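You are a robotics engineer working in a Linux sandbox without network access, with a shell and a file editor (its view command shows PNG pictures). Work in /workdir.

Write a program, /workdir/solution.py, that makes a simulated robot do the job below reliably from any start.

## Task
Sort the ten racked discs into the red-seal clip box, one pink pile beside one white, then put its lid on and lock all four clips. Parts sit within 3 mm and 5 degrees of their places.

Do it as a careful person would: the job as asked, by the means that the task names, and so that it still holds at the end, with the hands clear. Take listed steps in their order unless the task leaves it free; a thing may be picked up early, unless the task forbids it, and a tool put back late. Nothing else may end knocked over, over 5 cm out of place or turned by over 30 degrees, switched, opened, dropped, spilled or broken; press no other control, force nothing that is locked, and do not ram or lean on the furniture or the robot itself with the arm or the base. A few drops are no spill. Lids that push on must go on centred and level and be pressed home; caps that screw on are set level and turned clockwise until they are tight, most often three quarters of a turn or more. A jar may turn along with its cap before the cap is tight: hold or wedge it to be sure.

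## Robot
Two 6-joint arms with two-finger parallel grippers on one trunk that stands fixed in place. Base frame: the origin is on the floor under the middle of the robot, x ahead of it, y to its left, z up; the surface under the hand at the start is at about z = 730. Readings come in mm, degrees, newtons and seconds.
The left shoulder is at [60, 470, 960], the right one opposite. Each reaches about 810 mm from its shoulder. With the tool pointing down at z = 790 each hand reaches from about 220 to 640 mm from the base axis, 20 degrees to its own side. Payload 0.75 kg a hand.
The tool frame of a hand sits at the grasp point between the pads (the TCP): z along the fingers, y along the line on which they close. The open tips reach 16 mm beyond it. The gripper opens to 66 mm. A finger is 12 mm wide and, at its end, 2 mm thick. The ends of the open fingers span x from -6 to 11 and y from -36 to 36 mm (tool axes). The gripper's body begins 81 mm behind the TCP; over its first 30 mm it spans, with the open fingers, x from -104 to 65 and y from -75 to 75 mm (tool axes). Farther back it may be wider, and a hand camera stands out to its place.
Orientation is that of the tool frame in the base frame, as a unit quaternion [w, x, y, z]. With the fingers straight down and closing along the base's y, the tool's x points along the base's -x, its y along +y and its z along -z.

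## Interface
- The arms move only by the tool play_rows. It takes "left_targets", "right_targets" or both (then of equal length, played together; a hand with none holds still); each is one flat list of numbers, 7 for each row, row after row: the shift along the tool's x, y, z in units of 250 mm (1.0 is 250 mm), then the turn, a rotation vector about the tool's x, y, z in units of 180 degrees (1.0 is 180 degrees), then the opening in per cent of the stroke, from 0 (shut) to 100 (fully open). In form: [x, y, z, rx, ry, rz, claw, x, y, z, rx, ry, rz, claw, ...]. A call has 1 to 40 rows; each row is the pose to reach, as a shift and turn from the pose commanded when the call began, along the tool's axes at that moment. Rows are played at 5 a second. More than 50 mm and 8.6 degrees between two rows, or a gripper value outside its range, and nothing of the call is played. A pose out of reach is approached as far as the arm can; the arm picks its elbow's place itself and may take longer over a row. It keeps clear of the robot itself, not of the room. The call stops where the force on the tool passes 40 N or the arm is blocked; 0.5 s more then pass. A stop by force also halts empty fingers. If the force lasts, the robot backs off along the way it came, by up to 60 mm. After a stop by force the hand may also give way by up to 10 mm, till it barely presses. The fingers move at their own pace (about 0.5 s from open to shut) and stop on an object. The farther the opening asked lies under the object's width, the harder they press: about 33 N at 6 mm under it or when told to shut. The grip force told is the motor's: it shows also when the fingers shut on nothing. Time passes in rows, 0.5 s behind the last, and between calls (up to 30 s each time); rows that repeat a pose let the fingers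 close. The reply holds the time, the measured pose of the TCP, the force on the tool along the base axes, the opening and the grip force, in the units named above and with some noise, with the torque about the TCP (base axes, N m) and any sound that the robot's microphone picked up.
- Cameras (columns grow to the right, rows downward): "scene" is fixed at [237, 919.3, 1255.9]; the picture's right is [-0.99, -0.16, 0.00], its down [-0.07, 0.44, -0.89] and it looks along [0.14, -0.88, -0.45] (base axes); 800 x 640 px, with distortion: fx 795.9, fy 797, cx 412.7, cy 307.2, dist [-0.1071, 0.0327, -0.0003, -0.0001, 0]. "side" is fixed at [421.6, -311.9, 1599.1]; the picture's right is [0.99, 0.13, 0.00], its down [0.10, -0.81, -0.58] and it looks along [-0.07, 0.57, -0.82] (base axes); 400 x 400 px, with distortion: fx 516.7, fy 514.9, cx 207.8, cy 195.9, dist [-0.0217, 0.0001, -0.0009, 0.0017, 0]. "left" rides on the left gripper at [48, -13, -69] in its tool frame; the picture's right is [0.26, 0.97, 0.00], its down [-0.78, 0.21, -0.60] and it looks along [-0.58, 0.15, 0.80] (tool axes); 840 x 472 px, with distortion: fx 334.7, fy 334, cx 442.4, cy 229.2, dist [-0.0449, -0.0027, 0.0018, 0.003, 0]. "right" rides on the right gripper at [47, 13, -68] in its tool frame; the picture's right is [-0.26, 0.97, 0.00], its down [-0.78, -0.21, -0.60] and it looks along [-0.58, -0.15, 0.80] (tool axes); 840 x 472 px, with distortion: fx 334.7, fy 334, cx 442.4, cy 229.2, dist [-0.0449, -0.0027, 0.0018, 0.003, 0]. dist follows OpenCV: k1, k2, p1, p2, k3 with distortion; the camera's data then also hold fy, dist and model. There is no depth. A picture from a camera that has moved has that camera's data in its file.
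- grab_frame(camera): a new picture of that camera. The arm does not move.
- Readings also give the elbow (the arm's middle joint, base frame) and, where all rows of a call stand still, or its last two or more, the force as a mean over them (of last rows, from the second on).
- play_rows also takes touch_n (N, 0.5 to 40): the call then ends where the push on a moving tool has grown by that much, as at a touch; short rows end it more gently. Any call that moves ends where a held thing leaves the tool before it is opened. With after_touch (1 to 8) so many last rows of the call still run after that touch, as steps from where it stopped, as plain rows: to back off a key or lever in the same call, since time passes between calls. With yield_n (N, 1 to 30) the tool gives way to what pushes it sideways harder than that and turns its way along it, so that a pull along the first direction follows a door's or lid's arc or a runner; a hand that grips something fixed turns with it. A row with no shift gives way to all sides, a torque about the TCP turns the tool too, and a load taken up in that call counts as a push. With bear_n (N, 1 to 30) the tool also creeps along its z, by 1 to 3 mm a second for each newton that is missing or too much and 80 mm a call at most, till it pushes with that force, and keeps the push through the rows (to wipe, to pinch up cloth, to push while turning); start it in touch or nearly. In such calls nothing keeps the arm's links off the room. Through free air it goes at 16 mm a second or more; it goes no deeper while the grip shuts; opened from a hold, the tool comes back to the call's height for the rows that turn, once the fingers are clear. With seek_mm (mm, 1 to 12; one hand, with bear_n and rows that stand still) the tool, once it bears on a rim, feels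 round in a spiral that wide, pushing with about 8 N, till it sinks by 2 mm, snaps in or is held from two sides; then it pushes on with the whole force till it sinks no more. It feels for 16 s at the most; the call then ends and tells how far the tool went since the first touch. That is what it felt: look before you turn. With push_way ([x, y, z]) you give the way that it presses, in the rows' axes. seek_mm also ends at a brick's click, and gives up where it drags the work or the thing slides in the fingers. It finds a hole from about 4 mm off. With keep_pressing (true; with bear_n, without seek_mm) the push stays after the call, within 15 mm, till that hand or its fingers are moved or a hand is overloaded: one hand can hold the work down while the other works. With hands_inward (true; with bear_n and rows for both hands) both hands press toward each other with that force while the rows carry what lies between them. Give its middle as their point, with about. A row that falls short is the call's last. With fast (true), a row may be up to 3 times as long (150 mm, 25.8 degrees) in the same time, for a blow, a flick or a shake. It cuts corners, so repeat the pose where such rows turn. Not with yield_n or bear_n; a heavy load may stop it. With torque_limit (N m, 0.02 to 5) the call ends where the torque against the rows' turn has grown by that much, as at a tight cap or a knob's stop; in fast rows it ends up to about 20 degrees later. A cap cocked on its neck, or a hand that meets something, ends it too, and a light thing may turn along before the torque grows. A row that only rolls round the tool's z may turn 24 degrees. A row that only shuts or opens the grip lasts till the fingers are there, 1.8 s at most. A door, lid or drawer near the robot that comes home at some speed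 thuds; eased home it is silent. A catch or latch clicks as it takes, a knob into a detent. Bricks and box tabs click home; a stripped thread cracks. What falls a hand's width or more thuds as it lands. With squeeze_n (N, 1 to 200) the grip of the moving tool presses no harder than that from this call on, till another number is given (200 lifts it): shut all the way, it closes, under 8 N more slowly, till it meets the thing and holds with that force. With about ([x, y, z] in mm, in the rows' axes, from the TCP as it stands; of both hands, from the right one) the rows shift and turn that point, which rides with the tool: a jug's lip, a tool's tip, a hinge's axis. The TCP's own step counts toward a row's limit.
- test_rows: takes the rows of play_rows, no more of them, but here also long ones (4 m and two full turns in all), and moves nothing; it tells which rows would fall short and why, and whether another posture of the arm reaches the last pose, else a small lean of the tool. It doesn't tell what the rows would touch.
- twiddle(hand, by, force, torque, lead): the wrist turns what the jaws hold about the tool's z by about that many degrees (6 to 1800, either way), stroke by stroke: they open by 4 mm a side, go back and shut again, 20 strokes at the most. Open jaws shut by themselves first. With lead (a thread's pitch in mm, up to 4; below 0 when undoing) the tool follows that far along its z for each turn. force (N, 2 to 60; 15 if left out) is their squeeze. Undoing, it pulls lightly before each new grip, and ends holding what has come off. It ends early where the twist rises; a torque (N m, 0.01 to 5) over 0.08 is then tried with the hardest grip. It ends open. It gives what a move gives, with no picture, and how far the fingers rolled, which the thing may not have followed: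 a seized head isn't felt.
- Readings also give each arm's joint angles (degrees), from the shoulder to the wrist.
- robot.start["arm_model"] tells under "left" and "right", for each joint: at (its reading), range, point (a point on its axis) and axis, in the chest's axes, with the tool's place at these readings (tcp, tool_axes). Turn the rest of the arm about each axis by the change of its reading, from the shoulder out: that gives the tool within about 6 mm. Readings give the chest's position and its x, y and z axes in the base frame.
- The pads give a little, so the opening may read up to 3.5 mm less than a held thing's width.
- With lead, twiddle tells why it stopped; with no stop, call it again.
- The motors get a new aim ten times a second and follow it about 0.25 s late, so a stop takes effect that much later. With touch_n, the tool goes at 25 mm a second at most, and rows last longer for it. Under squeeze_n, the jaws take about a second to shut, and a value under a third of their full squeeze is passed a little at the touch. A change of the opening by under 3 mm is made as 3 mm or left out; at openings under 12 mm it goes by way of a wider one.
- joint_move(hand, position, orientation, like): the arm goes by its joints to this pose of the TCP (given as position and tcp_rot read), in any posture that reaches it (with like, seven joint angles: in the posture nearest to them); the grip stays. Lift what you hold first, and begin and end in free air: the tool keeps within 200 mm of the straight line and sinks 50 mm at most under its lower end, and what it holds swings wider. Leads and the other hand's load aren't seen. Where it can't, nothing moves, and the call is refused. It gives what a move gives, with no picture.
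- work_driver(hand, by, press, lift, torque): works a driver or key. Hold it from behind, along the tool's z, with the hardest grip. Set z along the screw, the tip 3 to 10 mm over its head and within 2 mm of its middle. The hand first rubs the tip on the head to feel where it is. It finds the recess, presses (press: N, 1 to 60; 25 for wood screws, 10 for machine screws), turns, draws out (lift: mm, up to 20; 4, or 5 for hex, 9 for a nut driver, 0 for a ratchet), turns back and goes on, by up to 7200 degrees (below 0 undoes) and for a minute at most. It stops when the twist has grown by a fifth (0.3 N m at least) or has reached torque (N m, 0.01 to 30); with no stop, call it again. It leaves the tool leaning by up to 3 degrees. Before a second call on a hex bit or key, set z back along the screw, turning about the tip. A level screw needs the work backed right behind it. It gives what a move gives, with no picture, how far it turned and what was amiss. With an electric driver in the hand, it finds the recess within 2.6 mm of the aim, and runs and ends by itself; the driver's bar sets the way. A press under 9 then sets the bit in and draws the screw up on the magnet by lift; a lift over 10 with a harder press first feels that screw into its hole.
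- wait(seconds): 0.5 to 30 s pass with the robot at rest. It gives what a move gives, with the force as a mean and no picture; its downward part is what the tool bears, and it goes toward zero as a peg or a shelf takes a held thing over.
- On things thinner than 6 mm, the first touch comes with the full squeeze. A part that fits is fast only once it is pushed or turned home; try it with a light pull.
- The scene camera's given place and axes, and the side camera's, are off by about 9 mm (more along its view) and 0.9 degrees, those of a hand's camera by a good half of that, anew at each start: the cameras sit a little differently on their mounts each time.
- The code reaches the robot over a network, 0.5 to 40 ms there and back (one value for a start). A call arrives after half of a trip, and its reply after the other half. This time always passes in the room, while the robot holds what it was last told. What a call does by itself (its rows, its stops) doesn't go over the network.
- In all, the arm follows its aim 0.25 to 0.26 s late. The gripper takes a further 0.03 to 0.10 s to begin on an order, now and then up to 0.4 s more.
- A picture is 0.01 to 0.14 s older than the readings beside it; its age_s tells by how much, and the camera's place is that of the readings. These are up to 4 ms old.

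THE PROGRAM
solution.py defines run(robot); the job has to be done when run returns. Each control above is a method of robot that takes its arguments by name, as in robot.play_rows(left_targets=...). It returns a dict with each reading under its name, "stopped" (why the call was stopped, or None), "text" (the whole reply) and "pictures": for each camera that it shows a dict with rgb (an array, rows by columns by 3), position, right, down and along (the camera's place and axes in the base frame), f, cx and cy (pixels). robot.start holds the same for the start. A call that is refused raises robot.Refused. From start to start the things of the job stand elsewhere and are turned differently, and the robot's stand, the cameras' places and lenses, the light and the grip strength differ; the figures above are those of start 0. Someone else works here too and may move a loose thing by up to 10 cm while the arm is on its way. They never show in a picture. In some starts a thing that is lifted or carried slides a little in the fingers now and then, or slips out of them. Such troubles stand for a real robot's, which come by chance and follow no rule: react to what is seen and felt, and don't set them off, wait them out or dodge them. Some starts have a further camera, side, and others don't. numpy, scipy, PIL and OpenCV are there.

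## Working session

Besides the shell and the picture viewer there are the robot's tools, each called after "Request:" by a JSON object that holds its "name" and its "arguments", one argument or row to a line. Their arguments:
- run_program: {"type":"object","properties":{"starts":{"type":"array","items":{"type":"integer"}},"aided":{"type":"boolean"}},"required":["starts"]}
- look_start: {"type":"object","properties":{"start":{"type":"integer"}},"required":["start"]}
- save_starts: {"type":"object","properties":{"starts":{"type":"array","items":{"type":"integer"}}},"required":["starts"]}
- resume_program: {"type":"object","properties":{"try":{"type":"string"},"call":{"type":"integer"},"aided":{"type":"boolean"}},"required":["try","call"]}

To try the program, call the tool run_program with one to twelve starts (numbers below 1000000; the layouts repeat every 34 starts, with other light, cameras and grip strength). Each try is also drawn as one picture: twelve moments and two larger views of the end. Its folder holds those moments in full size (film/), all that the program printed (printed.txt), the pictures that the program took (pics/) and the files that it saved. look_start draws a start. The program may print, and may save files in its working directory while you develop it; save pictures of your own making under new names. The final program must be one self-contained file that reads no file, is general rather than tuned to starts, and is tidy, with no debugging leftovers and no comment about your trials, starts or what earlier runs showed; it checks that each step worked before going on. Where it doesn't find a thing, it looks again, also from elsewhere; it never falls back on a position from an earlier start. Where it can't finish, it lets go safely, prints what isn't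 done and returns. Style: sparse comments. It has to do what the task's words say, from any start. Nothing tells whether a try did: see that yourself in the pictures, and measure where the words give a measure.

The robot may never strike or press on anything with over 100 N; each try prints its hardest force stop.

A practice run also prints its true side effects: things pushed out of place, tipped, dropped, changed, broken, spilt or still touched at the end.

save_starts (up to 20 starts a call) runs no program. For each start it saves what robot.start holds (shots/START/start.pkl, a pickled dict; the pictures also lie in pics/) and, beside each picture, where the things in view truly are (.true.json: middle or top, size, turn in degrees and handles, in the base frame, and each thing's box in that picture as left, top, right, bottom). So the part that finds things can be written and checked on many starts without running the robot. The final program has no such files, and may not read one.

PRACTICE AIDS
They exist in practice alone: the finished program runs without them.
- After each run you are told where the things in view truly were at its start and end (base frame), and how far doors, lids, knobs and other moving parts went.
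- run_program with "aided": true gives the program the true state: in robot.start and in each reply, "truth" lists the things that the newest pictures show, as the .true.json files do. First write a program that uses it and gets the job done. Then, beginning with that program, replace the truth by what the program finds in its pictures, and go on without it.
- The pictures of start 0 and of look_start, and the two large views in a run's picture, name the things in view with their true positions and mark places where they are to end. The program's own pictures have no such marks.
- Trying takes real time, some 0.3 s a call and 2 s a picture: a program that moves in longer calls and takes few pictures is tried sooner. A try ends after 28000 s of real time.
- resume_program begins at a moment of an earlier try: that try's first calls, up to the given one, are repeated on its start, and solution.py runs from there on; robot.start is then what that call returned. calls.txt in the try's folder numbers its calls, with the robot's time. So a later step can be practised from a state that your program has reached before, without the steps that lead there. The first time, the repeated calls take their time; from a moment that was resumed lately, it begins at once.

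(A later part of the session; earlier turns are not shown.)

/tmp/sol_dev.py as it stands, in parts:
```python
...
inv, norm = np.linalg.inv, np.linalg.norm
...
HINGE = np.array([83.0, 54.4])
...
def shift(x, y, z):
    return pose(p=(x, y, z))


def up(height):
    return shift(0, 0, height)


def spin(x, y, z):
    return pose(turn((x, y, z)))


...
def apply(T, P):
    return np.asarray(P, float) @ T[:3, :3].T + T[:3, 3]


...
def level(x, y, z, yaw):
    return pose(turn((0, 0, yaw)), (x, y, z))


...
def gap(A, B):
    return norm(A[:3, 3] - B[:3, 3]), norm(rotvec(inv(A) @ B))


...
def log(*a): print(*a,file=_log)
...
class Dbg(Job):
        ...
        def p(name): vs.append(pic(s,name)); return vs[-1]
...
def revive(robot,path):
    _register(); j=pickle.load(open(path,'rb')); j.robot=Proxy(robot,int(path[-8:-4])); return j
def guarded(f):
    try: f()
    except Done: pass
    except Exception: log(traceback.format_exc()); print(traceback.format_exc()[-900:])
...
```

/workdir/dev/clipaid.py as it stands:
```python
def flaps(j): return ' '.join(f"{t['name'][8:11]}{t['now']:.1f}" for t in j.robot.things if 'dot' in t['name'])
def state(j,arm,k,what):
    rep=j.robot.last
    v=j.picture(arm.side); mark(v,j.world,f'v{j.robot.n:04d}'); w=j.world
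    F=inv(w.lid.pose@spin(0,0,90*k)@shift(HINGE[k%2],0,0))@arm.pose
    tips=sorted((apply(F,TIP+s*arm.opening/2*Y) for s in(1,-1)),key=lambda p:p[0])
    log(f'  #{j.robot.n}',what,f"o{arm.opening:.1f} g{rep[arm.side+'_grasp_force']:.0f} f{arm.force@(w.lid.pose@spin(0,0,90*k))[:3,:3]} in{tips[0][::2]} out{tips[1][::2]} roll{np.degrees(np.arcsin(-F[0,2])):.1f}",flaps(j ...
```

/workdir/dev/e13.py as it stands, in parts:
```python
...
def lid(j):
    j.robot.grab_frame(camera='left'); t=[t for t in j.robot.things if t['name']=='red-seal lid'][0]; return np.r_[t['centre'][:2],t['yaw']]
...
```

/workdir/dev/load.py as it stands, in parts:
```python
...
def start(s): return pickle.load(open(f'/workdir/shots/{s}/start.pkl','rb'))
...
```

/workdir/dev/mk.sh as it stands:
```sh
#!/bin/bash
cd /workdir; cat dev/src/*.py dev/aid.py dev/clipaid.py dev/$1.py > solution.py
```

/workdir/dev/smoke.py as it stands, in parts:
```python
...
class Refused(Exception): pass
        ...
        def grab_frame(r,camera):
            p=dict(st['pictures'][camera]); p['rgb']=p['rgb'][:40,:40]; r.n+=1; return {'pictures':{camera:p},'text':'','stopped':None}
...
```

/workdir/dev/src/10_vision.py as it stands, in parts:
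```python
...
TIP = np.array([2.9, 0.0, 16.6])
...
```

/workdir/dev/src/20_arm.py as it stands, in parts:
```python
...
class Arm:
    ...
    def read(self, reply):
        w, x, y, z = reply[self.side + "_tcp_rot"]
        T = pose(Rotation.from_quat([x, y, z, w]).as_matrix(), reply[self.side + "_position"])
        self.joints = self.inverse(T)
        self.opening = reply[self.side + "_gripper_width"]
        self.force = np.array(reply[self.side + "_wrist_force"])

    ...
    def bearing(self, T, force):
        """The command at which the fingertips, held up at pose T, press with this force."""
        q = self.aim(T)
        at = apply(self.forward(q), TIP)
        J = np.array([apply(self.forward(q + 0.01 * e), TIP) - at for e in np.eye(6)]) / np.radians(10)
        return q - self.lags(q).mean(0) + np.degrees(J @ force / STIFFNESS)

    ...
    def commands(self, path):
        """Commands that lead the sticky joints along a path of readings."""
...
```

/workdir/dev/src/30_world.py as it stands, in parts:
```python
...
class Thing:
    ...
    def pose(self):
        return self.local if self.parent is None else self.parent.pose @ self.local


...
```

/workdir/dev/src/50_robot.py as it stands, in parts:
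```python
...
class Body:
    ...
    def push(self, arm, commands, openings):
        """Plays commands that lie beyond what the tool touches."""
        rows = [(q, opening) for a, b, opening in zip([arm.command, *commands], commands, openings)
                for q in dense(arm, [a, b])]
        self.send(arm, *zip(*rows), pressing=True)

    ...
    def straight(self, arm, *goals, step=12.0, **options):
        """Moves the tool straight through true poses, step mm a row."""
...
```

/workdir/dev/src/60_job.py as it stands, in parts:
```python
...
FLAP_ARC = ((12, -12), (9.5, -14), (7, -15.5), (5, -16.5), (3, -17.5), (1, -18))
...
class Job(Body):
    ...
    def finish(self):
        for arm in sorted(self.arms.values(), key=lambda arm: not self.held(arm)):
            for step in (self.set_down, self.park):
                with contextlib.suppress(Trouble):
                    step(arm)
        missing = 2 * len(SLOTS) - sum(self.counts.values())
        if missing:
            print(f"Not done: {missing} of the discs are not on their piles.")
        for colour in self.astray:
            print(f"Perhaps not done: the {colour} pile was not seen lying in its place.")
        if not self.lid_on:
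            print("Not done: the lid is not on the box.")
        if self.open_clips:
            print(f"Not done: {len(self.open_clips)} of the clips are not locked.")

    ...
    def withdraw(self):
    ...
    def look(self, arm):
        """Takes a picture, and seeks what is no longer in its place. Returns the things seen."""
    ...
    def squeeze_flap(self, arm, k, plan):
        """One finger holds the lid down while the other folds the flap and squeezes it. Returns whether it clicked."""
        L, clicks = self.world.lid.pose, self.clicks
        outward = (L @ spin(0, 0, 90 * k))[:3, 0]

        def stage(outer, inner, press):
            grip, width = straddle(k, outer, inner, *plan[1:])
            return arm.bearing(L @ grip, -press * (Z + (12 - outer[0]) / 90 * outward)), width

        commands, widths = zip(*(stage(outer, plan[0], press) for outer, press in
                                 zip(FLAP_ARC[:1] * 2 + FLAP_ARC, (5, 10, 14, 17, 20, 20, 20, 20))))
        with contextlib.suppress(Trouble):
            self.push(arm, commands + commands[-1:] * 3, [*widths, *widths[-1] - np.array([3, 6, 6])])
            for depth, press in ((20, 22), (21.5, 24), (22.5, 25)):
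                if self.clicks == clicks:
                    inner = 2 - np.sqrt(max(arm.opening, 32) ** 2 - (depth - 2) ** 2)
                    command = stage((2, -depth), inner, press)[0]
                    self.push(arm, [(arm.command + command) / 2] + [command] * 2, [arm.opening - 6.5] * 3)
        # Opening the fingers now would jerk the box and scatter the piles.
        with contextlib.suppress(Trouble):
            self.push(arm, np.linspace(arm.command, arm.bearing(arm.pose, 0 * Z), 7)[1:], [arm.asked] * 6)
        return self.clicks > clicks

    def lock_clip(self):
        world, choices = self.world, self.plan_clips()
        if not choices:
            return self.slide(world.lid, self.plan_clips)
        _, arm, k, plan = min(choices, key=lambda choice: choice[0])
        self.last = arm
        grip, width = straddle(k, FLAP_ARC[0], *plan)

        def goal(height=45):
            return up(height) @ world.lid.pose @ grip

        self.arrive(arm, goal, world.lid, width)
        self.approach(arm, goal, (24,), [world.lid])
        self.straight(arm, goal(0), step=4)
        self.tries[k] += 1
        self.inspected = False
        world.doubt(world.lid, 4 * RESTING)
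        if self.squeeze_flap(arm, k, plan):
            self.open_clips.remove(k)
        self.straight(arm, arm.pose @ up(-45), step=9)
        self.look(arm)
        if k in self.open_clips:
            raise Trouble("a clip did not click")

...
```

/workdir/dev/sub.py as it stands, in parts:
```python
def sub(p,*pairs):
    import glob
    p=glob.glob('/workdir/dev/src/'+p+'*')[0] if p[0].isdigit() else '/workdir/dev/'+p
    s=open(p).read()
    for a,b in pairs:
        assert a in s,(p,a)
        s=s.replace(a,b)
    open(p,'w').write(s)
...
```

```bash
cd /workdir; grep -v "play_rows None\|grab_frame None" runs/075_*/log.txt | cut -c1-220
```

```text
3 (-48, 0, 90, 0) right
  #511 r t0.1 o61.0 corr[-0.1 -0.1 -0.1] r1:46/46 lid:76/77 Elid[-6.3 -1.3 -1.3]
J#512 first o61.0/60.8 g0 f[ 10. -16.   1.] in[-49.2   0.2  23.8] out[10.9  0.2 13.7] box[0. 0. 0.] y26 t0 slip[0. 0. 0.] flap[0.0] 
J#514 call o61.0/60.8 g0 f[-4.  6.  4.] in[-47.3  -0.5  18.3] out[12.9 -0.6  8.5] box[0. 0. 0.] y26 t0 slip[0. 0. 0.] flap[0.0] 
J#516 call o61.0/60.8 g0 f[-1. -1. -7.] in[-50.    0.   24.6] out[10.1 -0.  14. ] box[0. 0. 0.] y26 t0 slip[0. 0. 0.] flap[0.0] 
J#518 call o61.0/60.8 g0 f[-8. 16. -4.] in[-48.4   1.6  24.8] out[11.7  1.6 14.9] box[0. 0. 0.] y26 t0 slip[0. 0. 0.] flap[0.0] 
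J#520 row o61.0/60.8 g0 f[ 1. -1.  3.] in[-47.8   0.3  19. ] out[12.4  0.4  9.2] box[0. 0. 0.] y26 t0 slip[0. 0. 0.] flap[0.0] 
J#522 row o61.0/60.8 g0 f[-1.  1.  4.] in[-47.8   0.7  16.5] out[12.4  0.8  6.6] box[0. 0. 0.] y26 t0 slip[0. 0. 0.] flap[0.0] 
J#524 row o61.0/60.8 g0 f[-1.  2.  5.] in[-48.1   1.   12.6] out[12.1  1.1  2.6] box[0. 0. 0.] y26 t0 slip[0. 0. 0.] flap[4.3] 
J#526 row o61.0/60.8 g0 f[-2.  2.  5.] in[-47.9   0.9   8.7] out[12.3  1.1 -1.1] box[0. 0. 0.] y26 t0 slip[0. 0. 0.] flap[21.2] 
J#528 row o61.0/60.8 g0 f[-2.  3.  6.] in[-48.4   0.5   5.2] out[11.8  0.7 -4.6] box[0. 0. 0.] y26 t0 slip[0. 0. 0.] flap[36.0] 
J#530 row o61.0/60.8 g0 f[-1.  3.  4.] in[-48.2   0.3   1. ] out[12.   0.4 -8.8] box[0. 0. 0.] y26 t0 slip[0. 0. 0.] flap[49.3] 
J#532 row o60.9/60.8 g0 f[-0.  3.  7.] in[-48.3   0.4  -1. ] out[ 11.7   0.7 -11. ] box[0. 0. 0.] y26 t0 slip[-0.1  0.  -0. ] flap[53.9] 
J#534 row o60.9/60.8 g0 f[-0.  2.  8.] in[-48.3   0.5  -1.2] out[ 11.8   0.9 -11.1] box[0. 0. 0.] y26 t0 slip[-0.1  0.  -0.1] flap[54.0] 
J#536 row o61.0/60.8 g0 f[-2.  3.  5.] in[-48.4   0.4  -1. ] out[ 11.8   0.8 -11.1] box[0. 0. 0.] y26 t0 slip[-0.1  0.  -0. ] flap[54.0] 
J#538 row o61.4/60.8 g2 f[ 2. -2.  8.] in[-48.3   0.2  -1.2] out[ 12.2   0.2 -11.3] box[0. 0. 0.] y26 t0 slip[-0.1  0.  -0.1] flap[54.0] 
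J#540 row o61.5/60.8 g2 f[-5.  9. 14.] in[-48.3   0.2  -1.3] out[ 12.4   0.2 -11.4] box[-0.4 -0.9 -0. ] y26 t0 slip[ 0.3  1.  -0.2] flap[54.0] 
J#542 row o59.6/58.7 g3 f[-6. 12. 18.] in[-48.    0.2  -1.2] out[ 10.4   0.  -13. ] box[-0.4 -0.9 -0. ] y26 t0 slip[ 0.4  0.8 -0.2] flap[61.5] 
J#544 row o58.3/56.6 g5 f[-7. 14. 21.] in[-48.2   0.3  -1.2] out[  8.5   0.  -14.7] box[-0.4 -0.9 -0. ] y26 t0 slip[ 0.5  0.6 -0.2] flap[68.5] 
J#546 row o56.3/54.9 g3 f[-5. 13. 20.] in[-48.2   0.2  -1.2] out[  6.2  -0.1 -15.7] box[-0.4 -0.9 -0. ] y26 t0 slip[ 0.4  0.5 -0.2] flap[77.9] 
J#548 row o55.4/53.3 g7 f[-2. 10. 19.] in[-47.7  -0.1  -1.1] out[  5.5  -0.3 -16.7] box[-0.4 -0.9 -0. ] y26 t0 slip[ 0.3  0.3 -0.2] flap[80.6] 
J#550 row o54.2/51.5 g8 f[-4. 12. 22.] in[-47.9  -0.1  -1.2] out[  3.8  -0.3 -17.6] box[-0.4 -0.9 -0. ] y26 t0 slip[ 0.3  0.1 -0.2] flap[85.3] 
J#552 row o53.1/48.5 g16 f[-0.  2. 20.] in[-48.2  -0.9  -1.3] out[  2.4  -1.1 -17.6] box[-0.8 -1.8 -0. ] y26 t0 slip[ 0.3  0.5 -0.2] flap[88.4] 
J#554 row o50.0/45.5 g13 f[ 3. -2. 22.] in[-46.3  -0.9  -1.4] out[  1.3  -1.  -16.7] box[-1.7 -1.4 -0. ] y26 t0 slip[ 0.8 -0.4 -0.2] flap[90.0] CLICK
J#556 row o50.0/45.5 g13 f[ 4. -2. 21.] in[-46.4  -1.   -1.4] out[  1.2  -1.1 -16.7] box[-1.7 -1.4 -0. ] y26 t0 slip[ 0.6 -0.3 -0.2] flap[90.0] 
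J#558 row o49.9/45.5 g13 f[-3.  9. 19.] in[-46.4  -1.   -1.3] out[  1.1  -1.1 -16.7] box[-1.7 -1.4 -0. ] y26 t0 slip[ 0.5 -0.3 -0.2] flap[90.0] 
J#560 row o49.6/45.5 g12 f[-4. 12. 15.] in[-45.9  -1.   -1.2] out[  1.3  -1.1 -16.5] box[-1.7 -1.4 -0. ] y26 t0 slip[ 0.5 -0.2 -0.2] flap[90.0] 
J#562 row o49.6/45.5 g12 f[ 2.  2. 11.] in[-45.7  -1.1  -1.1] out[  1.5  -1.2 -16.4] box[-1.7 -1.4 -0. ] y26 t0 slip[ 0.4 -0.2 -0.2] flap[90.0] 
J#564 row o47.9/45.5 g6 f[ 3. -3.  6.] in[-44.2  -1.2  -0.9] out[  1.4  -1.2 -15.6] box[-2.2 -2.3 -0. ] y26 t0 slip[0.7 0.8 0. ] flap[90.0] 
J#566 row o46.0/45.5 g0 f[ 2. -5.  2.] in[-43.3  -0.3   0. ] out[  0.4  -0.2 -14.2] box[-8.8 -4.8 -0. ] y37 t0 slip[3.1 0.8 0. ] flap[90.0] 
J#568 row o46.0/45.5 g0 f[  5. -11.   1.] in[-43.3  -0.7   0.3] out[  0.4  -0.6 -14. ] box[-8.8 -4.8 -0. ] y37 t0 slip[3.1 0.8 0. ] flap[90.0] 
```

```bash
cd /workdir; cp -r dev/src dev/src_bak_ctx11; cat dev/sub.py; python3 - <<'EOF'
exec(open('/workdir/dev/sub.py').read())
sub('60',('''        commands, widths = zip(*(stage(outer, plan[0], press) for outer, press in
                                 zip(FLAP_ARC[:1] * 2 + FLAP_ARC, (5, 10, 14, 17, 20, 20, 20, 20))))
        with contextlib.suppress(Trouble):
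            self.push(arm, commands + commands[-1:] * 3, [*widths, *widths[-1] - np.array([3, 6, 6])])
            for depth''','''        with contextlib.suppress(Trouble):
            self.push(arm, *zip(*(stage(FLAP_ARC[0], plan[0], press) for press in (0, 3, 6, 9, 12, 15, 17))))
            for outer in FLAP_ARC[1:]:
                command, width = stage(outer, plan[0], 20)
                self.push(arm, [command], [width])
            for squeeze in (3, 6):
                if self.clicks == clicks:
                    self.push(arm, [command], [width - squeeze])
            for depth'''),
('''        # Opening the fingers now would jerk the box and scatter the piles.
        with contextlib.suppress(Trouble):
            self.push(arm, np.linspace(arm.command, arm.bearing(arm.pose, 0 * Z), 7)[1:], [arm.asked] * 6)
''','''        # The squeeze is let off first, and without opening the fingers: a jerk of the box would scatter the piles.
        with contextlib.suppress(Trouble):
            self.push(arm, [arm.command], [arm.opening])
            self.push(arm, np.linspace(arm.command, arm.bearing(arm.pose, 0 * Z), 11)[1:], [arm.asked] * 10)
'''),
('''        self.straight(arm, arm.pose @ up(-45), step=9)
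        self.look(arm)
        if k in''','''        self.straight(arm, arm.pose @ up(-15), step=1.5, rest=0)
        self.straight(arm, arm.pose @ up(-30), step=9)
        self.look(arm)
        if k in'''))
EOF
cat > dev/p4.py <<'EOF'
class E(Dbg):
    on=False
    def state(j,arm):
        j.robot.grab_frame(camera='scene'); T=j.robot.things
        B=[t for t in T if t['name']=='red-seal clip box']
        if not B: return None
        B=B[0]; F=level(*B['centre'],B['yaw']); ds=sorted((apply(inv(F),t['centre']) for t in T if t['name']=='greeting disc'),key=lambda p:(p[0]>0,p[2]))
        return F,B['tilt'],np.array([np.mean([d[:2] for d in ds if d[0]*s>0] or [[np.nan]*2],0) for s in (1,-1)])
    def send(s,arm,commands,openings,pressing=False):
        Dbg.send(s,arm,commands,openings,pressing); rep=s.robot.reply
        if s.on:
            g=rep[arm.side+'_grasp_force']
            if s.again and pressing and g>12 and not s.faked: s.clicks+=1; s.faked=True
            n=s.state(arm)
            if n and s.prev:
                d,a=gap(s.prev[0],n[0]); sl=np.nanmax(norm(n[2]-s.prev[2],axis=1))
                s.trace.append(f"{len(commands)}{'p' if pressing else 's'}g{g:.0f}"+(f'[{d:.0f}mm {a:.0f}d t{n[1]} s{sl:.1f}]' if d>2.5 or a>2.5 or sl>1.5 or n[1]>0 else '')+'C'*('click' in rep['text']))
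            s.prev=n or s.prev
    def approach(s,arm,*a):
        super().approach(arm,*a); s.on=True; s.first=s.prev=s.state(arm); s.trace=[]; s.faked=False
    def squeeze_flap(s,arm,k,plan):
        s.again=k in s.done; s.done.add(k); s.what=f'{arm.side[0]} k{k} {plan}'; return super().squeeze_flap(arm,k,plan)
def trials(robot,run,n,rounds):
    j=revive(robot,f'/workdir/runs/{run}/s{n:04d}.pkl'); j.__class__=E; j.done=set(); j.again=False; j.save=lambda name:0
    for r in range(rounds):
        j.open_clips={0,1,2,3}; j.tries=[0]*4
        for a in j.arms.values(): a.whim=2.0*(r>0)
        for _ in range(6):
            if not j.open_clips: break
            j.first=None
            try: j.lock_clip()
            except Trouble as e: log('J TROUBLE',e); j.on=False; j.withdraw()
            j.on=False
            if j.first and j.prev:
                log('J',j.what,'%.0fmm %.0fd'%gap(j.first[0],j.prev[0]),'slip %.1f'%np.nanmax(norm(j.prev[2]-j.first[2],axis=1)),' '.join(j.trace))
STATES={583:('063_start113',505),543:('062_start111',474),647:('060_start114',517),577:('060_start103',446)}
def run(robot):
    t=robot.start['time_s']; guarded(lambda: trials(robot,*STATES[min(STATES,key=lambda k:abs(k-t))],5))
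EOF
dev/mk.sh p4; grep "== #474" runs/062_start111/log.txt;  grep "== #446" runs/060_start103/log.txt
```

```text
def sub(p,*pairs):
    import glob
    p=glob.glob('/workdir/dev/src/'+p+'*')[0] if p[0].isdigit() else '/workdir/dev/'+p
    s=open(p).read()
    for a,b in pairs:
        assert a in s,(p,a)
        s=s.replace(a,b)
    open(p,'w').write(s)
def between(p,a,b,new):
    import glob
    p=glob.glob('/workdir/dev/src/'+p+'*')[0] if p[0].isdigit() else '/workdir/dev/'+p
    s=open(p).read(); i=s.index(a); j=s.index(b,i) if b else len(s)
    open(p,'w').write(s[:i]+new+s[j:])
== #474 lock_clip t=548 wall=583,12,0.7,s14 
== #446 lock_clip t=572 wall=635,39,-0.1,s10 
```

Request:
{"name": "resume_program", "arguments": {
  "try": "063_start113",
  "call": 505,
  "aided": true
}}

```text
start 113: the program ran to its end; ended at 1253 s after 692 calls; force stops 2, the hardest at 40 N; side effects: none; picture: runs/076_start113/film.png
truly, at the start (base frame, mm): red-seal clip box middle [365.0, 33.0, 760.0], turned 25.0 degrees; greeting disc middle [292.0, 302.0, 775.0], turned -111.0 degrees; greeting disc middle [325.0, 289.0, 775.0], turned -111.0 degrees; greeting disc middle [359.0, 276.0, 775.0], turned -111.0 degrees; greeting disc middle [392.0, 263.0, 775.0], turned -111.0 degrees; greeting disc middle [426.0, 250.0, 775.0], turned -111.0 degrees; greeting disc middle [434.0, -159.0, 775.0], turned -88.0 degrees; greeting disc middle [470.0, -157.0, 775.0], turned -88.0 degrees; greeting disc middle [506.0, -156.0, 775.0], turned -88.0 degrees; greeting disc middle [542.0, -154.0, 775.0], turned -88.0 degrees; greeting disc middle [578.0, -153.0, 775.0], turned -88.0 degrees; red-seal lid middle [542.0, 19.0, 776.0], turned -93.0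 degrees; red lid four-dot clip middle [477.0, 22.0, 780.0], turned to 0.0 degrees (shut 90.0, open 0.0); disc rack middle [359.0, 276.0, 744.0], turned -111.0 degrees; red lid three-dot clip middle [546.0, 111.0, 780.0], turned to 0.0 degrees (shut 90.0, open 0.0); disc rack middle [506.0, -156.0, 744.0], turned -88.0 degrees
truly, at the end (base frame, mm): red-seal clip box middle [327.0, -6.0, 760.0], turned 26.0 degrees; greeting disc middle [360.0, 3.0, 734.0], turned -72.0 degrees; greeting disc middle [294.0, -20.0, 733.0], turned -56.0 degrees; greeting disc middle [360.0, 4.0, 736.0], turned -72.0 degrees; greeting disc middle [360.0, 4.0, 733.0], turned -71.0 degrees; greeting disc middle [294.0, -20.0, 734.0], turned -57.0 degrees; greeting disc middle [295.0, -21.0, 737.0], turned -58.0 degrees; greeting disc middle [355.0, 1.0, 740.0], turned -67.0 degrees; greeting disc middle [294.0, -20.0, 736.0], turned -59.0 degrees; greeting disc middle [360.0, 4.0, 737.0], turned -86.0 degrees; greeting disc middle [359.0, 4.0, 739.0], turned -71.0 degrees; red-seal lid middle [327.0, -6.0, 792.0], turned -154.0 degrees; red lid three-dot clip middle [401.0, 30.0, 785.0], turned to 90.0 degrees (shut 90.0, open 0.0); red lid four-dot clip middle [303.0, 43.0, 785.0], turned to 90.0 degrees (shut 90.0, open 0.0); red lid two-dot clip middle [352.0, -56.0, 785.0], turned to 90.0 degrees (shut 90.0, open 0.0); red lid one-dot clip middle [253.0, -43.0, 785.0], turned to 90.0 degrees (shut 90.0, open 0.0)
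truly, parts that move: red lid four-dot clip turns from 90 (shut) to 0 (open) degrees: 0 at the start, 0 to 90 on the way, 90 at the end; red lid three-dot clip turns from 90 (shut) to 0 (open) degrees: 0 at the start, 0 to 90 on the way, 90 at the end; red lid one-dot clip turns from 90 (shut) to 0 (open) degrees: 0 at the start, 0 to 90 on the way, 90 at the end; red lid two-dot clip turns from 90 (shut) to 0 (open) degrees: 0 at the start, 0 to 90 on the way, 90 at the end
```

```bash
cd /workdir; grep "^J\|Error" runs/076_*/log.txt | cut -c1-220
```

```text
J r k3 (-48, 0, 90, 0) 6mm 2d slip 6.4 8sg0 7pg1 1pg4 1pg5 1pg3 1pg8 1pg8 1pg13 1pg13C 1pg2[3mm 0d t0 s2.3] 10pg0[1mm 2d t0 s9.0] 11sg0 5sg0
J r k2 (-48, 0, -90, 0) 7mm 0d slip 1.1 7sg0 7pg1 1pg2 1pg4 1pg5 1pg4 1pg5 1pg10 1pg18C 1pg0[3mm 0d t0 s1.9] 10pg0 10sg0 5sg0
J TROUBLE the right arm did not get there (it fell short)
J l k1 (-48, 0, -90, 0) 2mm 1d slip 1.5 7sg0 7pg2 1pg4 1pg6 1pg3 1pg5 1pg7C 1pg6 10pg3 10sg0 5sg0
J l k0 (-48, 6.699999999999999, -90, 0) 4mm 1d slip 1.9 7sg0 7pg1 1pg3 1pg5 1pg5 1pg6 1pg7 1pg13 1pg14C 1pg3[4mm 1d t0 s2.2] 10pg2 11sg0 5sg0
J l k0 (-48, 0, -90, 0) 4mm 0d slip 1.2 7sg0 7pg1 1pg2 1pg1 1pg1 1pg2 1pg3 1pg9 1pg19 1pg3[3mm 0d t0 s1.2] 10pg0 10sg0 5sg0
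J l k1 (-48, 0, -90, 0) 2mm 0d slip 3.9 7sg0 7pg2 1pg2 1pg3 1pg1 1pg3 1pg7 1pg13 1pg4[1mm 0d t0 s4.2] 10pg1 11sg0 5sg0
J l k2 (-48, 0, 90, 0) 4mm 0d slip 0.8 8sg0 7pg1 1pg2 1pg2 1pg2 1pg2 1pg2 1pg8 1pg16 1pg4[3mm 0d t0 s1.0] 10pg2 11sg0 5sg0
J r k3 (-48, 0, 90, 0) 3mm 0d slip 2.1 8sg0 7pg3 1pg2 1pg1 1pg2 1pg2 1pg5 1pg14 1pg3 10pg0 11sg0 5sg0
J r k3 (-48, 0, 90, 0) 4mm 1d slip 2.4 7sg0 7pg2 1pg1 1pg2 1pg2 1pg2 1pg5 1pg13 1pg3[3mm 1d t0 s2.5] 10pg0 10sg0 5sg0
J r k2 (-48, 6.699999999999999, -90, 0) 4mm 0d slip 0.7 7sg0 7pg4 1pg2 1pg2 1pg1 1pg2 1pg2 1pg8 1pg17 1pg0[4mm 0d t0 s1.2] 10pg0 11sg0 5sg0
J TROUBLE the right arm did not get there (it fell short)
J l k0 (-48, 6.699999999999999, -90, 0) 5mm 0d slip 1.2 7sg0 7pg1 1pg2 1pg2 1pg2 1pg1 1pg3 1pg9 1pg16 1pg3[3mm 0d t0 s2.2] 10pg1 11sg0 5sg0
J TROUBLE the left arm did not get there (stopped in row 4 (left hand): the force on the tool passed its limit at 40 N (the readings are from after the stop); the commanded pose is now the measured one)
J l k1 (-48, 0, 90, 0) 2mm 0d slip 1.8 7sg0 7pg2 1pg2 1pg1 1pg2 1pg2 1pg7 1pg14 1pg4 10pg1
J l k1 (-48, 0, 90, 0) 2mm 0d slip 8.3 7sg0 7pg2 1pg2 1pg2 1pg3 1pg2 1pg7 1pg14 1pg4[1mm 0d t0 s8.6] 10pg0 10sg0 5sg0
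J l k2 (-48, 0, 90, 0) 4mm 0d slip 2.0 7sg0 7pg1 1pg2 1pg2 1pg2 1pg2 1pg4 1pg10 1pg19 1pg3[3mm 0d t0 s1.7] 10pg2 10sg0 5sg0
J l k0 (-48, 6.699999999999999, -90, 0) 4mm 0d slip 1.5 8sg0 7pg1 1pg1 1pg2 1pg1 1pg2 1pg3 1pg9 1pg20 1pg4[3mm 0d t0 s1.8] 10pg1 10sg0 5sg0
J r k3 (-48, 0, 90, 0) 4mm 0d slip 2.3 8sg0 7pg2 1pg2 1pg2 1pg1 1pg2 1pg5 1pg13 1pg2[3mm 0d t0 s2.2] 10pg0 10sg0 5sg0
J r k3 (-48, 0, 90, 0) 4mm 0d slip 2.5 8sg0 7pg2 1pg2 1pg2 1pg2 1pg2 1pg7 1pg14 1pg3[3mm 1d t0 s2.0] 10pg0 11sg0 5sg0
J TROUBLE the right arm did not get there (it fell short)
J r k2 (-48, 0, -90, 0) 11mm 0d slip 1.2 7sg0 7pg3 1pg2 1pg2 1pg2 1pg2 1pg3 1pg5 1pg13 1pg0[2mm 1d t0 s1.7] 10pg1 10sg2[11mm 0d t0 s1.1]
J TROUBLE the lid has moved
J l k1 (-48, 0, 90, 0) 1mm 0d slip 2.0 7sg0 7pg3 1pg2 1pg3 1pg2 1pg2 1pg9 1pg17 1pg4 10pg0 11sg0 5sg0
J l k0 (-48, 6.699999999999999, -90, 0) 5mm 0d slip 1.9 8sg0 7pg2 1pg1 1pg1 1pg1 1pg1 1pg5 1pg12 1pg3[3mm 0d t0 s3.1] 10pg1 10sg0 5sg0
```

```bash
cd /workdir; grep -B5 -A1 "J TROUBLE" runs/076_*/log.txt | grep -v "^J [lr]" | cut -c1-200
```

```text
  #548 r t0.1 o61.0 corr[-0.1  0.1 -0. ] r0:48/51 lid:125/126 Elid[-6.2 -2.8 -0.8]
   #569 play_rows None ['heard: click']
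   #571 play_rows None ["right hand out of reach, approached as far as the arm can: row 1 (row 1: the arm can't take that pose from this posture; short by 0.0 mm and 4.0 degrees)"]
  #579 r t0.1 o50.9 corr[-0.3 -0.3 -0.4] r0:57/59 lid:129/141 Elid[-6.7 -3.  -0.6]
J TROUBLE the right arm did not get there (it fell short)
   #583 play_rows None ["left joints allow a turn about the tool's z of: [250.0, -90.0]"]
--
  #818 r t0.1 o61.2 corr[-0.   0.1 -0. ] r0:33/52 lid:131/133 Elid[-6.2 -2.2 -0.4]
  #822 r t0.1 o61.2 corr[-0.  -0.1 -0. ] r0:48/50 lid:128/129 Elid[-6.4 -2.2 -0.3]
  #853 r t0.1 o50.9 corr[-0.3 -0.2 -0.3] r0:57/57 lid:129/141 Elid[-7.  -3.2 -1.3]
J TROUBLE the right arm did not get there (it fell short)
  #858 l t0.1 o60.5 corr[-0.4 -0.4 -0.2] r1:94/94 lid:63/63 Elid[-6.7 -3.1 -1.2]
--
  #890 l t0.1 o51.1 corr[ 0.1 -0.1  0.1] r1:82/82 lid:57/59 Elid[-5.4 -2.9 -1.3]
  #892 l t0.1 o61.2 corr[-0.2  0.3 -0.4] r1:57/57 lid:87/87 Elid[-5.8 -2.6 -1.4]
  #896 l t0.1 o61.2 corr[ 0.1 -0.  -0. ] r1:40/40 lid:85/87 Elid[-5.9 -2.6 -1.5]
   #921 play_rows stopped in row 4 (left hand): the force on the tool passed its limit at 40 N (the readings are from after the stop); the commanded pose is now the measured one ['stopped in row 4 (le
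J TROUBLE the left arm did not get there (stopped in row 4 (left hand): the force on the tool passed its limit at 40 N (the readings are from after the stop); the commanded pose is now the measured on
--
  #1061 r t0.1 o60.8 corr[-0.1 -0.2 -0.1] r1:42/42 lid:79/80 Elid[-6.2 -1.7 -0.7]
  #1090 r t0.1 o53.1 corr[-0.2 -0.  -0.2] r0:29/37 r1:39/39 lid:77/80 Elid[-5.6 -1.8 -0.6]
  #1092 r t0.1 o61.0 corr[ 0.1 -0.  -0.1] r0:30/48 lid:128/129 Elid[-6.  -2.3 -0.5]
  #1095 r t0.1 o61.0 corr[-0.1  0.1  0. ] r0:46/46 lid:124/125 Elid[-6.1 -2.3 -0.5]
J TROUBLE the right arm did not get there (it fell short)
  #1127 l t0.3 o60.6 corr[ 0.   0.4 -0.6] r1:54/56 lid:103/103 Elid[-6.3 -2.1 -0.7]
J TROUBLE the lid has moved
  #1130 l t0.1 o60.6 corr[-0.2  0.  -0. ] r1:50/51 lid:86/86 Elid[-6.3 -2.4 -0.8]
```

```bash
cd /workdir; python3 - <<'EOF'
exec(open('/workdir/dev/sub.py').read())
sub('60',('''            self.push(arm, [arm.command], [arm.opening])
            self.push(arm, np.linspace(arm.command, arm.bearing(arm.pose, 0 * Z), 11)[1:], [arm.asked] * 10)
''','''            self.ease_off(arm)
'''),('''    def lock_clip(self):''','''    def ease_off(self, arm):
        self.push(arm, [arm.command], [arm.opening])
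        self.push(arm, np.linspace(arm.command, arm.bearing(arm.pose, 0 * Z), 11)[1:], [arm.asked] * 10)

    def lock_clip(self):'''))
EOF
cat > dev/p5.py <<'EOF'
exec_=None
EOF
python3 - <<'EOF'
s=open('/workdir/dev/p4.py').read()
s=s.replace("STATES={583:('063_start113',505),543:","STATES={583:('063_start113',505),548:").replace("577:","572:")
s=s.replace('''                s.trace.append(f"{len(commands)}{'p' if pressing else 's'}g{g:.0f}"+''','''                F=inv(s.L0)@arm.pose; tin=min((apply(F,TIP+q*arm.opening/2*Y) for q in(1,-1)),key=lambda p:p[0]); bx=(s.L0[:3,:3].T@(n[0]-s.first[0])[:3,3])[0]
                if s.faked or s.clicks>s.c0: s.trace.append(f"|o{arm.opening:.1f}/{arm.asked:.1f} g{g:.0f} f{arm.force[2]:.0f} in{tin[0]:.1f},{tin[2]:.1f} b{bx:.0f}"+''')
s=s.replace("s.faked=False","s.faked=False; s.c0=s.clicks; s.L0=s.world.lid.pose")
s=s.replace("s.again=k in s.done;","s.L0=s.world.lid.pose@spin(0,0,90*k)@shift(HINGE[k%2],0,0); s.again=k in s.done;")
s=s.replace("def trials(",'''    def ease_off(s,arm):
        v=VARS[s.nv%len(VARS)]; s.nv+=1; s.what+=f' V{v}'
        if v is not None: s.push(arm,[arm.command],[arm.opening+v])
        P=np.linspace(arm.command,arm.bearing(arm.pose,0*Z),19)[1:]
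        for part in (P[:9],P[9:]): s.push(arm,part,[arm.asked]*9)
VARS=[0,-1.5,None,-2.5,-1]
def trials(''').replace("j.done=set();","j.done=set(); j.nv=0;").replace("],5))","],4))")
open('/workdir/dev/p5.py','w').write(s)
EOF
dev/mk.sh p5
```

```text
(no output)
```

Request:
{"name": "resume_program", "arguments": {
  "try": "062_start111",
  "call": 474,
  "aided": true
}}

```text
start 111: the program ran to its end; ended at 1091 s after 582 calls; force stops 1, the hardest at 40 N; side effects: none; picture: runs/077_start111/film.png
truly, at the start (base frame, mm): red-seal clip box middle [338.0, 102.0, 760.0], turned -42.0 degrees; greeting disc middle [340.0, 297.0, 775.0], turned -67.0 degrees; greeting disc middle [373.0, 311.0, 775.0], turned -67.0 degrees; greeting disc middle [406.0, 325.0, 775.0], turned -67.0 degrees; greeting disc middle [440.0, 339.0, 775.0], turned -67.0 degrees; greeting disc middle [473.0, 353.0, 775.0], turned -67.0 degrees; greeting disc middle [228.0, -94.0, 775.0], turned -99.0 degrees; greeting disc middle [263.0, -100.0, 775.0], turned -99.0 degrees; greeting disc middle [299.0, -106.0, 775.0], turned -99.0 degrees; greeting disc middle [334.0, -112.0, 775.0], turned -99.0 degrees; greeting disc middle [370.0, -118.0, 775.0], turned -99.0 degrees; red-seal lid middle [493.0, 10.0, 776.0], turned -111.0 degrees; red lid one-dot clip middle [460.0, -76.0, 780.0], turned to 0.0 degrees (shut 90.0, open 0.0); red lid four-dot clip middle [433.0, 33.0, 780.0], turned to 0.0 degrees (shut 90.0, open 0.0); disc rack middle [299.0, -106.0, 744.0], turned -99.0 degrees; disc rack middle [406.0, 325.0, 744.0], turned -67.0 degrees
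truly, at the end (base frame, mm): red-seal clip box middle [343.0, 105.0, 760.0], turned -10.0 degrees; greeting disc middle [308.0, 104.0, 734.0], turned -99.0 degrees; greeting disc middle [377.0, 93.0, 733.0], turned -109.0 degrees; greeting disc middle [308.0, 103.0, 733.0], turned -97.0 degrees; greeting disc middle [308.0, 103.0, 736.0], turned -94.0 degrees; greeting disc middle [377.0, 91.0, 734.0], turned -113.0 degrees; greeting disc middle [377.0, 91.0, 737.0], turned -85.0 degrees; greeting disc middle [308.0, 104.0, 737.0], turned -113.0 degrees; greeting disc middle [376.0, 91.0, 736.0], turned -93.0 degrees; greeting disc middle [308.0, 104.0, 739.0], turned -125.0 degrees; greeting disc middle [308.0, 104.0, 740.0], turned -142.0 degrees; red-seal lid middle [343.0, 105.0, 792.0], turned -11.0 degrees; red lid one-dot clip middle [424.0, 90.0, 785.0], turned to 90.0 degrees (shut 90.0, open 0.0); red lid two-dot clip middle [353.0, 159.0, 785.0], turned to 90.0 degrees (shut 90.0, open 0.0); red lid four-dot clip middle [332.0, 51.0, 785.0], turned to 90.0 degrees (shut 90.0, open 0.0); lid block middle [493.0, 10.0, 752.0], turned -111.0 degrees
truly, parts that move: red lid one-dot clip turns from 90 (shut) to 0 (open) degrees: 0 at the start, 0 to 90 on the way, 90 at the end; red lid four-dot clip turns from 90 (shut) to 0 (open) degrees: 0 at the start, 0 to 90 on the way, 90 at the end; red lid three-dot clip turns from 90 (shut) to 0 (open) degrees: 0 at the start, 0 to 90 on the way, 90 at the end; red lid two-dot clip turns from 90 (shut) to 0 (open) degrees: 0 at the start, 0 to 90 on the way, 90 at the end
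```

```bash
cd /workdir; grep "^J\|Error\|out of reach" runs/077_*/log.txt | sed 's/6.699999999999999/6.7/' | cut -c1-330
```

```text
J l k1 (-48, 0, 90, 0) V0 5mm 0d slip 2.9 |o50.9/45.5 g19 f20 in-47.4,-1.6 b-1C |o51.7/50.9 g4 f22 in-51.2,-1.7 b-4[4mm 0d t0 s2.4] |o51.5/50.9 g3 f11 in-51.2,-1.6 b-4 |o51.3/50.9 g2 f-2 in-51.0,-1.3 b-5 |o50.6/50.9 g0 f-8 in-43.8,13.5 b-5 |o50.6/50.9 g0 f-8 in-32.2,43.3 b-5
J l k3 (-48, 0, -90, 0) V-1.5 7mm 6d slip 5.2 |o51.7/45.5 g19 f19 in-49.4,-1.2 b-4C |o51.8/50.2 g4 f20 in-49.3,-1.3 b-4 |o51.8/50.2 g5 f8 in-49.6,-1.1 b-4 |o50.6/50.2 g0 f-1 in-48.8,-0.4 b-5 |o50.6/50.2 g0 f-9 in-45.1,13.3 b-5 |o50.6/50.2 g0 f-7 in-36.1,42.2 b-5
J l k0 (-48, 0, 90, 0) VNone 4mm 0d slip 1.0 |o51.1/45.5 g17 f19 in-48.3,-1.2 b0C |o50.2/45.5 g14 f10 in-47.8,-1.1 b0 |o47.3/45.5 g6 f-1 in-46.5,-1.3 b-3[3mm 1d t0 s0.9] |o45.7/45.5 g0 f-8 in-43.5,14.2 b-3 |o45.7/45.5 g0 f-7 in-34.9,44.6 b-3
J l k2 (-48, 0, -90, -20) V-2.5 4mm 1d slip 1.2 |o51.7/48.5 g10 f23 in-48.2,0.2 b-1C |o51.7/49.2 g10 f23 in-48.3,0.3 b-1 |o51.3/49.2 g9 f13 in-48.1,0.4 b-1 |o49.7/49.2 g0 f-0 in-48.1,1.2 b-4 |o49.5/49.2 g0 f-5 in-42.8,17.1 b-4 |o49.5/49.2 g0 f-0 in-33.5,45.0 b-4
J l k3 (-48, 0, -90, 0) V-1 3mm 1d slip 0.5 |o52.9/48.5 g13 f19 in-49.4,-1.5 b-1 |o53.3/51.9 g4 f18 in-49.7,-1.4 b-1 |o53.3/51.9 g4 f9 in-49.7,-1.0 b-2 |o52.7/51.9 g2 f-0 in-49.7,-0.7 b-2 |o52.0/51.9 g0 f-9 in-46.3,18.6 b-2 |o52.0/51.9 g0 f-9 in-37.5,51.7 b-2
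J l k1 (-48, 0, 90, 0) V0 5mm 0d slip 15.4 |o51.3/45.5 g18 f22 in-47.7,-1.4 b-1 |o52.0/51.3 g4 f26 in-51.4,-1.6 b-5[4mm 0d t0 s16.9] |o52.0/51.3 g4 f12 in-51.3,-1.5 b-5 |o51.1/51.3 g1 f-1 in-50.4,-0.9 b-5 |o50.8/51.3 g0 f-8 in-45.3,15.5 b-5 |o50.8/51.3 g0 f-7 in-35.2,45.7 b-5
J l k0 (-48, 6.7, 90, 0) V-1.5 2mm 0d slip 0.8 |o52.6/48.5 g12 f20 in-49.2,-1.4 b-1 |o52.9/51.1 g4 f17 in-49.3,-1.4 b-1 |o52.6/51.1 g4 f11 in-49.7,-1.3 b-1 |o52.0/51.1 g2 f-3 in-49.8,-1.1 b-2 |o51.5/51.1 g0 f-8 in-45.6,12.5 b-2 |o51.5/51.1 g0 f-7 in-37.2,40.7 b-2
J l k2 (-48, 0, -90, -20) VNone 3mm 1d slip 0.8 |o50.9/45.5 g19 f22 in-47.8,0.1 b-1 |o50.2/45.5 g16 f11 in-47.3,0.2 b-1 |o46.3/45.5 g4 f1 in-44.4,0.3 b-3 |o45.2/45.5 g0 f-6 in-38.6,13.8 b-3 |o45.2/45.5 g0 f2 in-30.1,42.8 b-3
J l k1 (-48, 0, 90, 0) V-2.5 2mm 1d slip 1.1 |o53.3/48.5 g16 f23 in-49.6,-1.4 b-1 |o53.5/50.8 g7 f22 in-49.7,-1.5 b-1 |o53.5/50.8 g7 f10 in-50.0,-1.7 b-1 |o52.6/50.8 g5 f-1 in-49.0,-1.6 b-1 |o51.1/50.8 g0 f-7 in-43.9,12.1 b-2 |o51.1/50.8 g0 f-7 in-34.6,41.1 b-2
J l k3 (-48, 0, -90, 0) V-1 9mm 14d slip 12.7 |o50.0/45.5 g16 f23 in-46.2,-1.4 b-2 |o50.4/49.0 g4 f20 in-46.3,-1.3 b-2 |o50.4/49.0 g4 f9 in-46.4,-1.2 b-2 |o49.0/49.0 g0 f-8 in-41.7,19.5 b-2 |o49.0/49.0 g0 f-8 in-31.9,52.0 b-2
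J l k2 (-48, 0, -90, -10) V0 4mm 0d slip 1.8 |o52.0/48.5 g13 f21 in-48.5,-0.8 b-1 |o53.8/52.0 g5 f24 in-52.0,-0.8 b-4[3mm 1d t0 s1.3] |o53.3/52.0 g3 f12 in-52.0,-0.7 b-4 |o52.6/52.0 g1 f-1 in-51.4,-0.3 b-4 |o52.4/52.0 g0 f-7 in-46.2,13.1 b-4 |o52.4/52.0 g0 f1 in-37.0,40.1 b-4
J l k0 (-48, 0, 90, 0) V-1.5 6mm 5d slip 7.8 |o51.7/45.5 g18 f18 in-48.1,-1.5 b-1 |o51.8/50.2 g7 f18 in-48.1,-1.4 b-1 |o51.8/50.2 g7 f8 in-48.3,-1.3 b-1 |o49.9/50.2 g0 f-0 in-48.2,-0.6 b-4[5mm 5d t0 s8.2] |o49.9/50.2 g0 f-8 in-45.1,15.3 b-4 |o49.9/50.2 g0 f-6 in-37.0,45.8 b-4
J l k1 (-48, 0, 90, 0) VNone 7mm 6d slip 6.4 |o52.7/48.5 g12 f23 in-49.2,-1.4 b-1 |o52.6/48.5 g11 f12 in-49.2,-1.3 b-1 |o52.0/48.5 g11 f2 in-48.8,-1.2 b-1 |o49.0/48.5 g0 f-8 in-43.3,11.0 b-7[6mm 6d t0 s6.6] |o49.0/48.5 g0 f-6 in-34.7,39.6 b-7
J l k0 (-48, 0, 90, 0) V-2.5 4mm 0d slip 0.2 |o50.6/45.5 g16 f21 in-48.7,-1.5 b-2 |o50.8/48.1 g10 f20 in-48.8,-1.5 b-2 |o50.8/48.1 g10 f11 in-48.9,-1.6 b-2 |o49.9/48.1 g7 f-0 in-48.4,-1.6 b-2 |o47.9/48.1 g0 f-8 in-42.6,11.2 b-3 |o47.9/48.1 g0 f-7 in-31.8,37.1 b-3
J l k3 (-48, 0, -90, 0) V-1 2mm 0d slip 2.4 |o52.0/48.5 g13 f19 in-47.5,-1.6 b0 |o52.6/51.0 g4 f19 in-47.9,-1.6 b-1 |o52.4/51.0 g4 f10 in-48.0,-1.3 b-1 |o52.0/51.0 g2 f-2 in-47.6,-1.1 b-1 |o51.1/51.0 g0 f-8 in-42.2,13.7 b-1[2mm 0d t0 s2.4] |o51.1/51.0 g0 f-8 in-32.7,41.8 b-1
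J l k2 (-48, 0, -90, -10) V0 5mm 0d slip 2.1 |o52.6/48.5 g14 f20 in-49.5,-1.2 b-1 |o54.2/52.6 g5 f23 in-53.1,-1.1 b-5[4mm 0d t0 s2.1] |o53.6/52.6 g3 f11 in-53.1,-1.0 b-5 |o53.5/52.6 g2 f0 in-53.1,-0.7 b-5 |o52.9/52.6 g0 f-7 in-48.8,12.1 b-5 |o52.9/52.6 g0 f-7 in-41.9,40.5 b-5
```

```bash
cd /workdir; ls; ls dev dev/src; wc -l dev/src/*; diff -r dev/src dev/src_bak_ctx11
```

```text
dev
log.txt
pics
runs
shots
solution.py
start0
dev:
a1.py
a10.py
a2.py
a3.py
a4.py
a5.py
a6.py
a7.py
a8.py
a9.py
aid.py
armerr.pkl
base0.py
clipaid.py
clipstat.py
clipstat2.py
cyc.py
discs.py
e1.py
e10.py
e11.py
e12.py
e13.py
e14.py
e15.py
e16.py
e17.py
e18.py
e19.py
e2.py
e20.py
e21.py
e22.py
e23.py
e24.py
e3.py
e4.py
e5.py
e6.py
e7.py
e8.py
e9.py
finger.pkl
full.py
jolt.py
kraw.py
kst.py
kstat.py
lay.py
lg.sh
load.py
m.png
m1.png
mc.sh
mk.sh
mont.py
mounts.pkl
old
p1.py
p2.py
p3.py
p4.py
p5.py
phase.py
piles.py
plot.py
rep.py
seat.py
smoke.py
src
src_bak_ctx10
src_bak_ctx11
src_bak_ctx5
src_bak_ctx8
src_bak_ctx9
sub.py
summ.py
sumr.py
sweep.py
t1.py
t_113.py
t_131.py
t_bad.py
t_f.py
t_fin.py
t_flaps.py
t_force.py
t_haze.py
t_haze2.py
t_lean.py
t_let.py
t_mount.py
t_mount2.py
t_mount3.py
t_mount4.py
t_plan.py
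t_plan2.py
t_rack.py
t_rackfp.py
t_rackfp2.py
t_sc.py
t_sc2.py
t_search.py
t_slid.py
t_slip.py
t_slip2.py
t_survey.py
t_wall.py
t_wall2.py
t_wall3.py
t_wall4.py
t_wall5.py
t_wall6.py
tile.py
vis0.py

dev/src:
00_head.py
10_vision.py
20_arm.py
30_world.py
40_plan.py
50_robot.py
60_job.py
  119 dev/src/00_head.py
  309 dev/src/10_vision.py
  131 dev/src/20_arm.py
  357 dev/src/30_world.py
  157 dev/src/40_plan.py
  153 dev/src/50_robot.py
  749 dev/src/60_job.py
 1975 total
diff -r dev/src/60_job.py dev/src_bak_ctx11/60_job.py
683a684,685
>         commands, widths = zip(*(stage(outer, plan[0], press) for outer, press in
>                                  zip(FLAP_ARC[:1] * 2 + FLAP_ARC, (5, 10, 14, 17, 20, 20, 20, 20))))
685,691c687
<             self.push(arm, *zip(*(stage(FLAP_ARC[0], plan[0], press) for press in (0, 3, 6, 9, 12, 15, 17))))
<             for outer in FLAP_ARC[1:]:
<                 command, width = stage(outer, plan[0], 20)
<                 self.push(arm, [command], [width])
<             for squeeze in (3, 6):
<                 if self.clicks == clicks:
<                     self.push(arm, [command], [width - squeeze])
---
>             self.push(arm, commands + commands[-1:] * 3, [*widths, *widths[-1] - np.array([3, 6, 6])])
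697c693
<         # The squeeze is let off first, and without opening the fingers: a jerk of the box would scatter the piles.
---
>         # Opening the fingers now would jerk the box and scatter the piles.
699c695
<             self.ease_off(arm)
---
>             self.push(arm, np.linspace(arm.command, arm.bearing(arm.pose, 0 * Z), 7)[1:], [arm.asked] * 6)
702,705d697
<     def ease_off(self, arm):
<         self.push(arm, [arm.command], [arm.opening])
<         self.push(arm, np.linspace(arm.command, arm.bearing(arm.pose, 0 * Z), 11)[1:], [arm.asked] * 10)
< 
725,726c717
<         self.straight(arm, arm.pose @ up(-15), step=1.5, rest=0)
<         self.straight(arm, arm.pose @ up(-30), step=9)
---
>         self.straight(arm, arm.pose @ up(-45), step=9)
```

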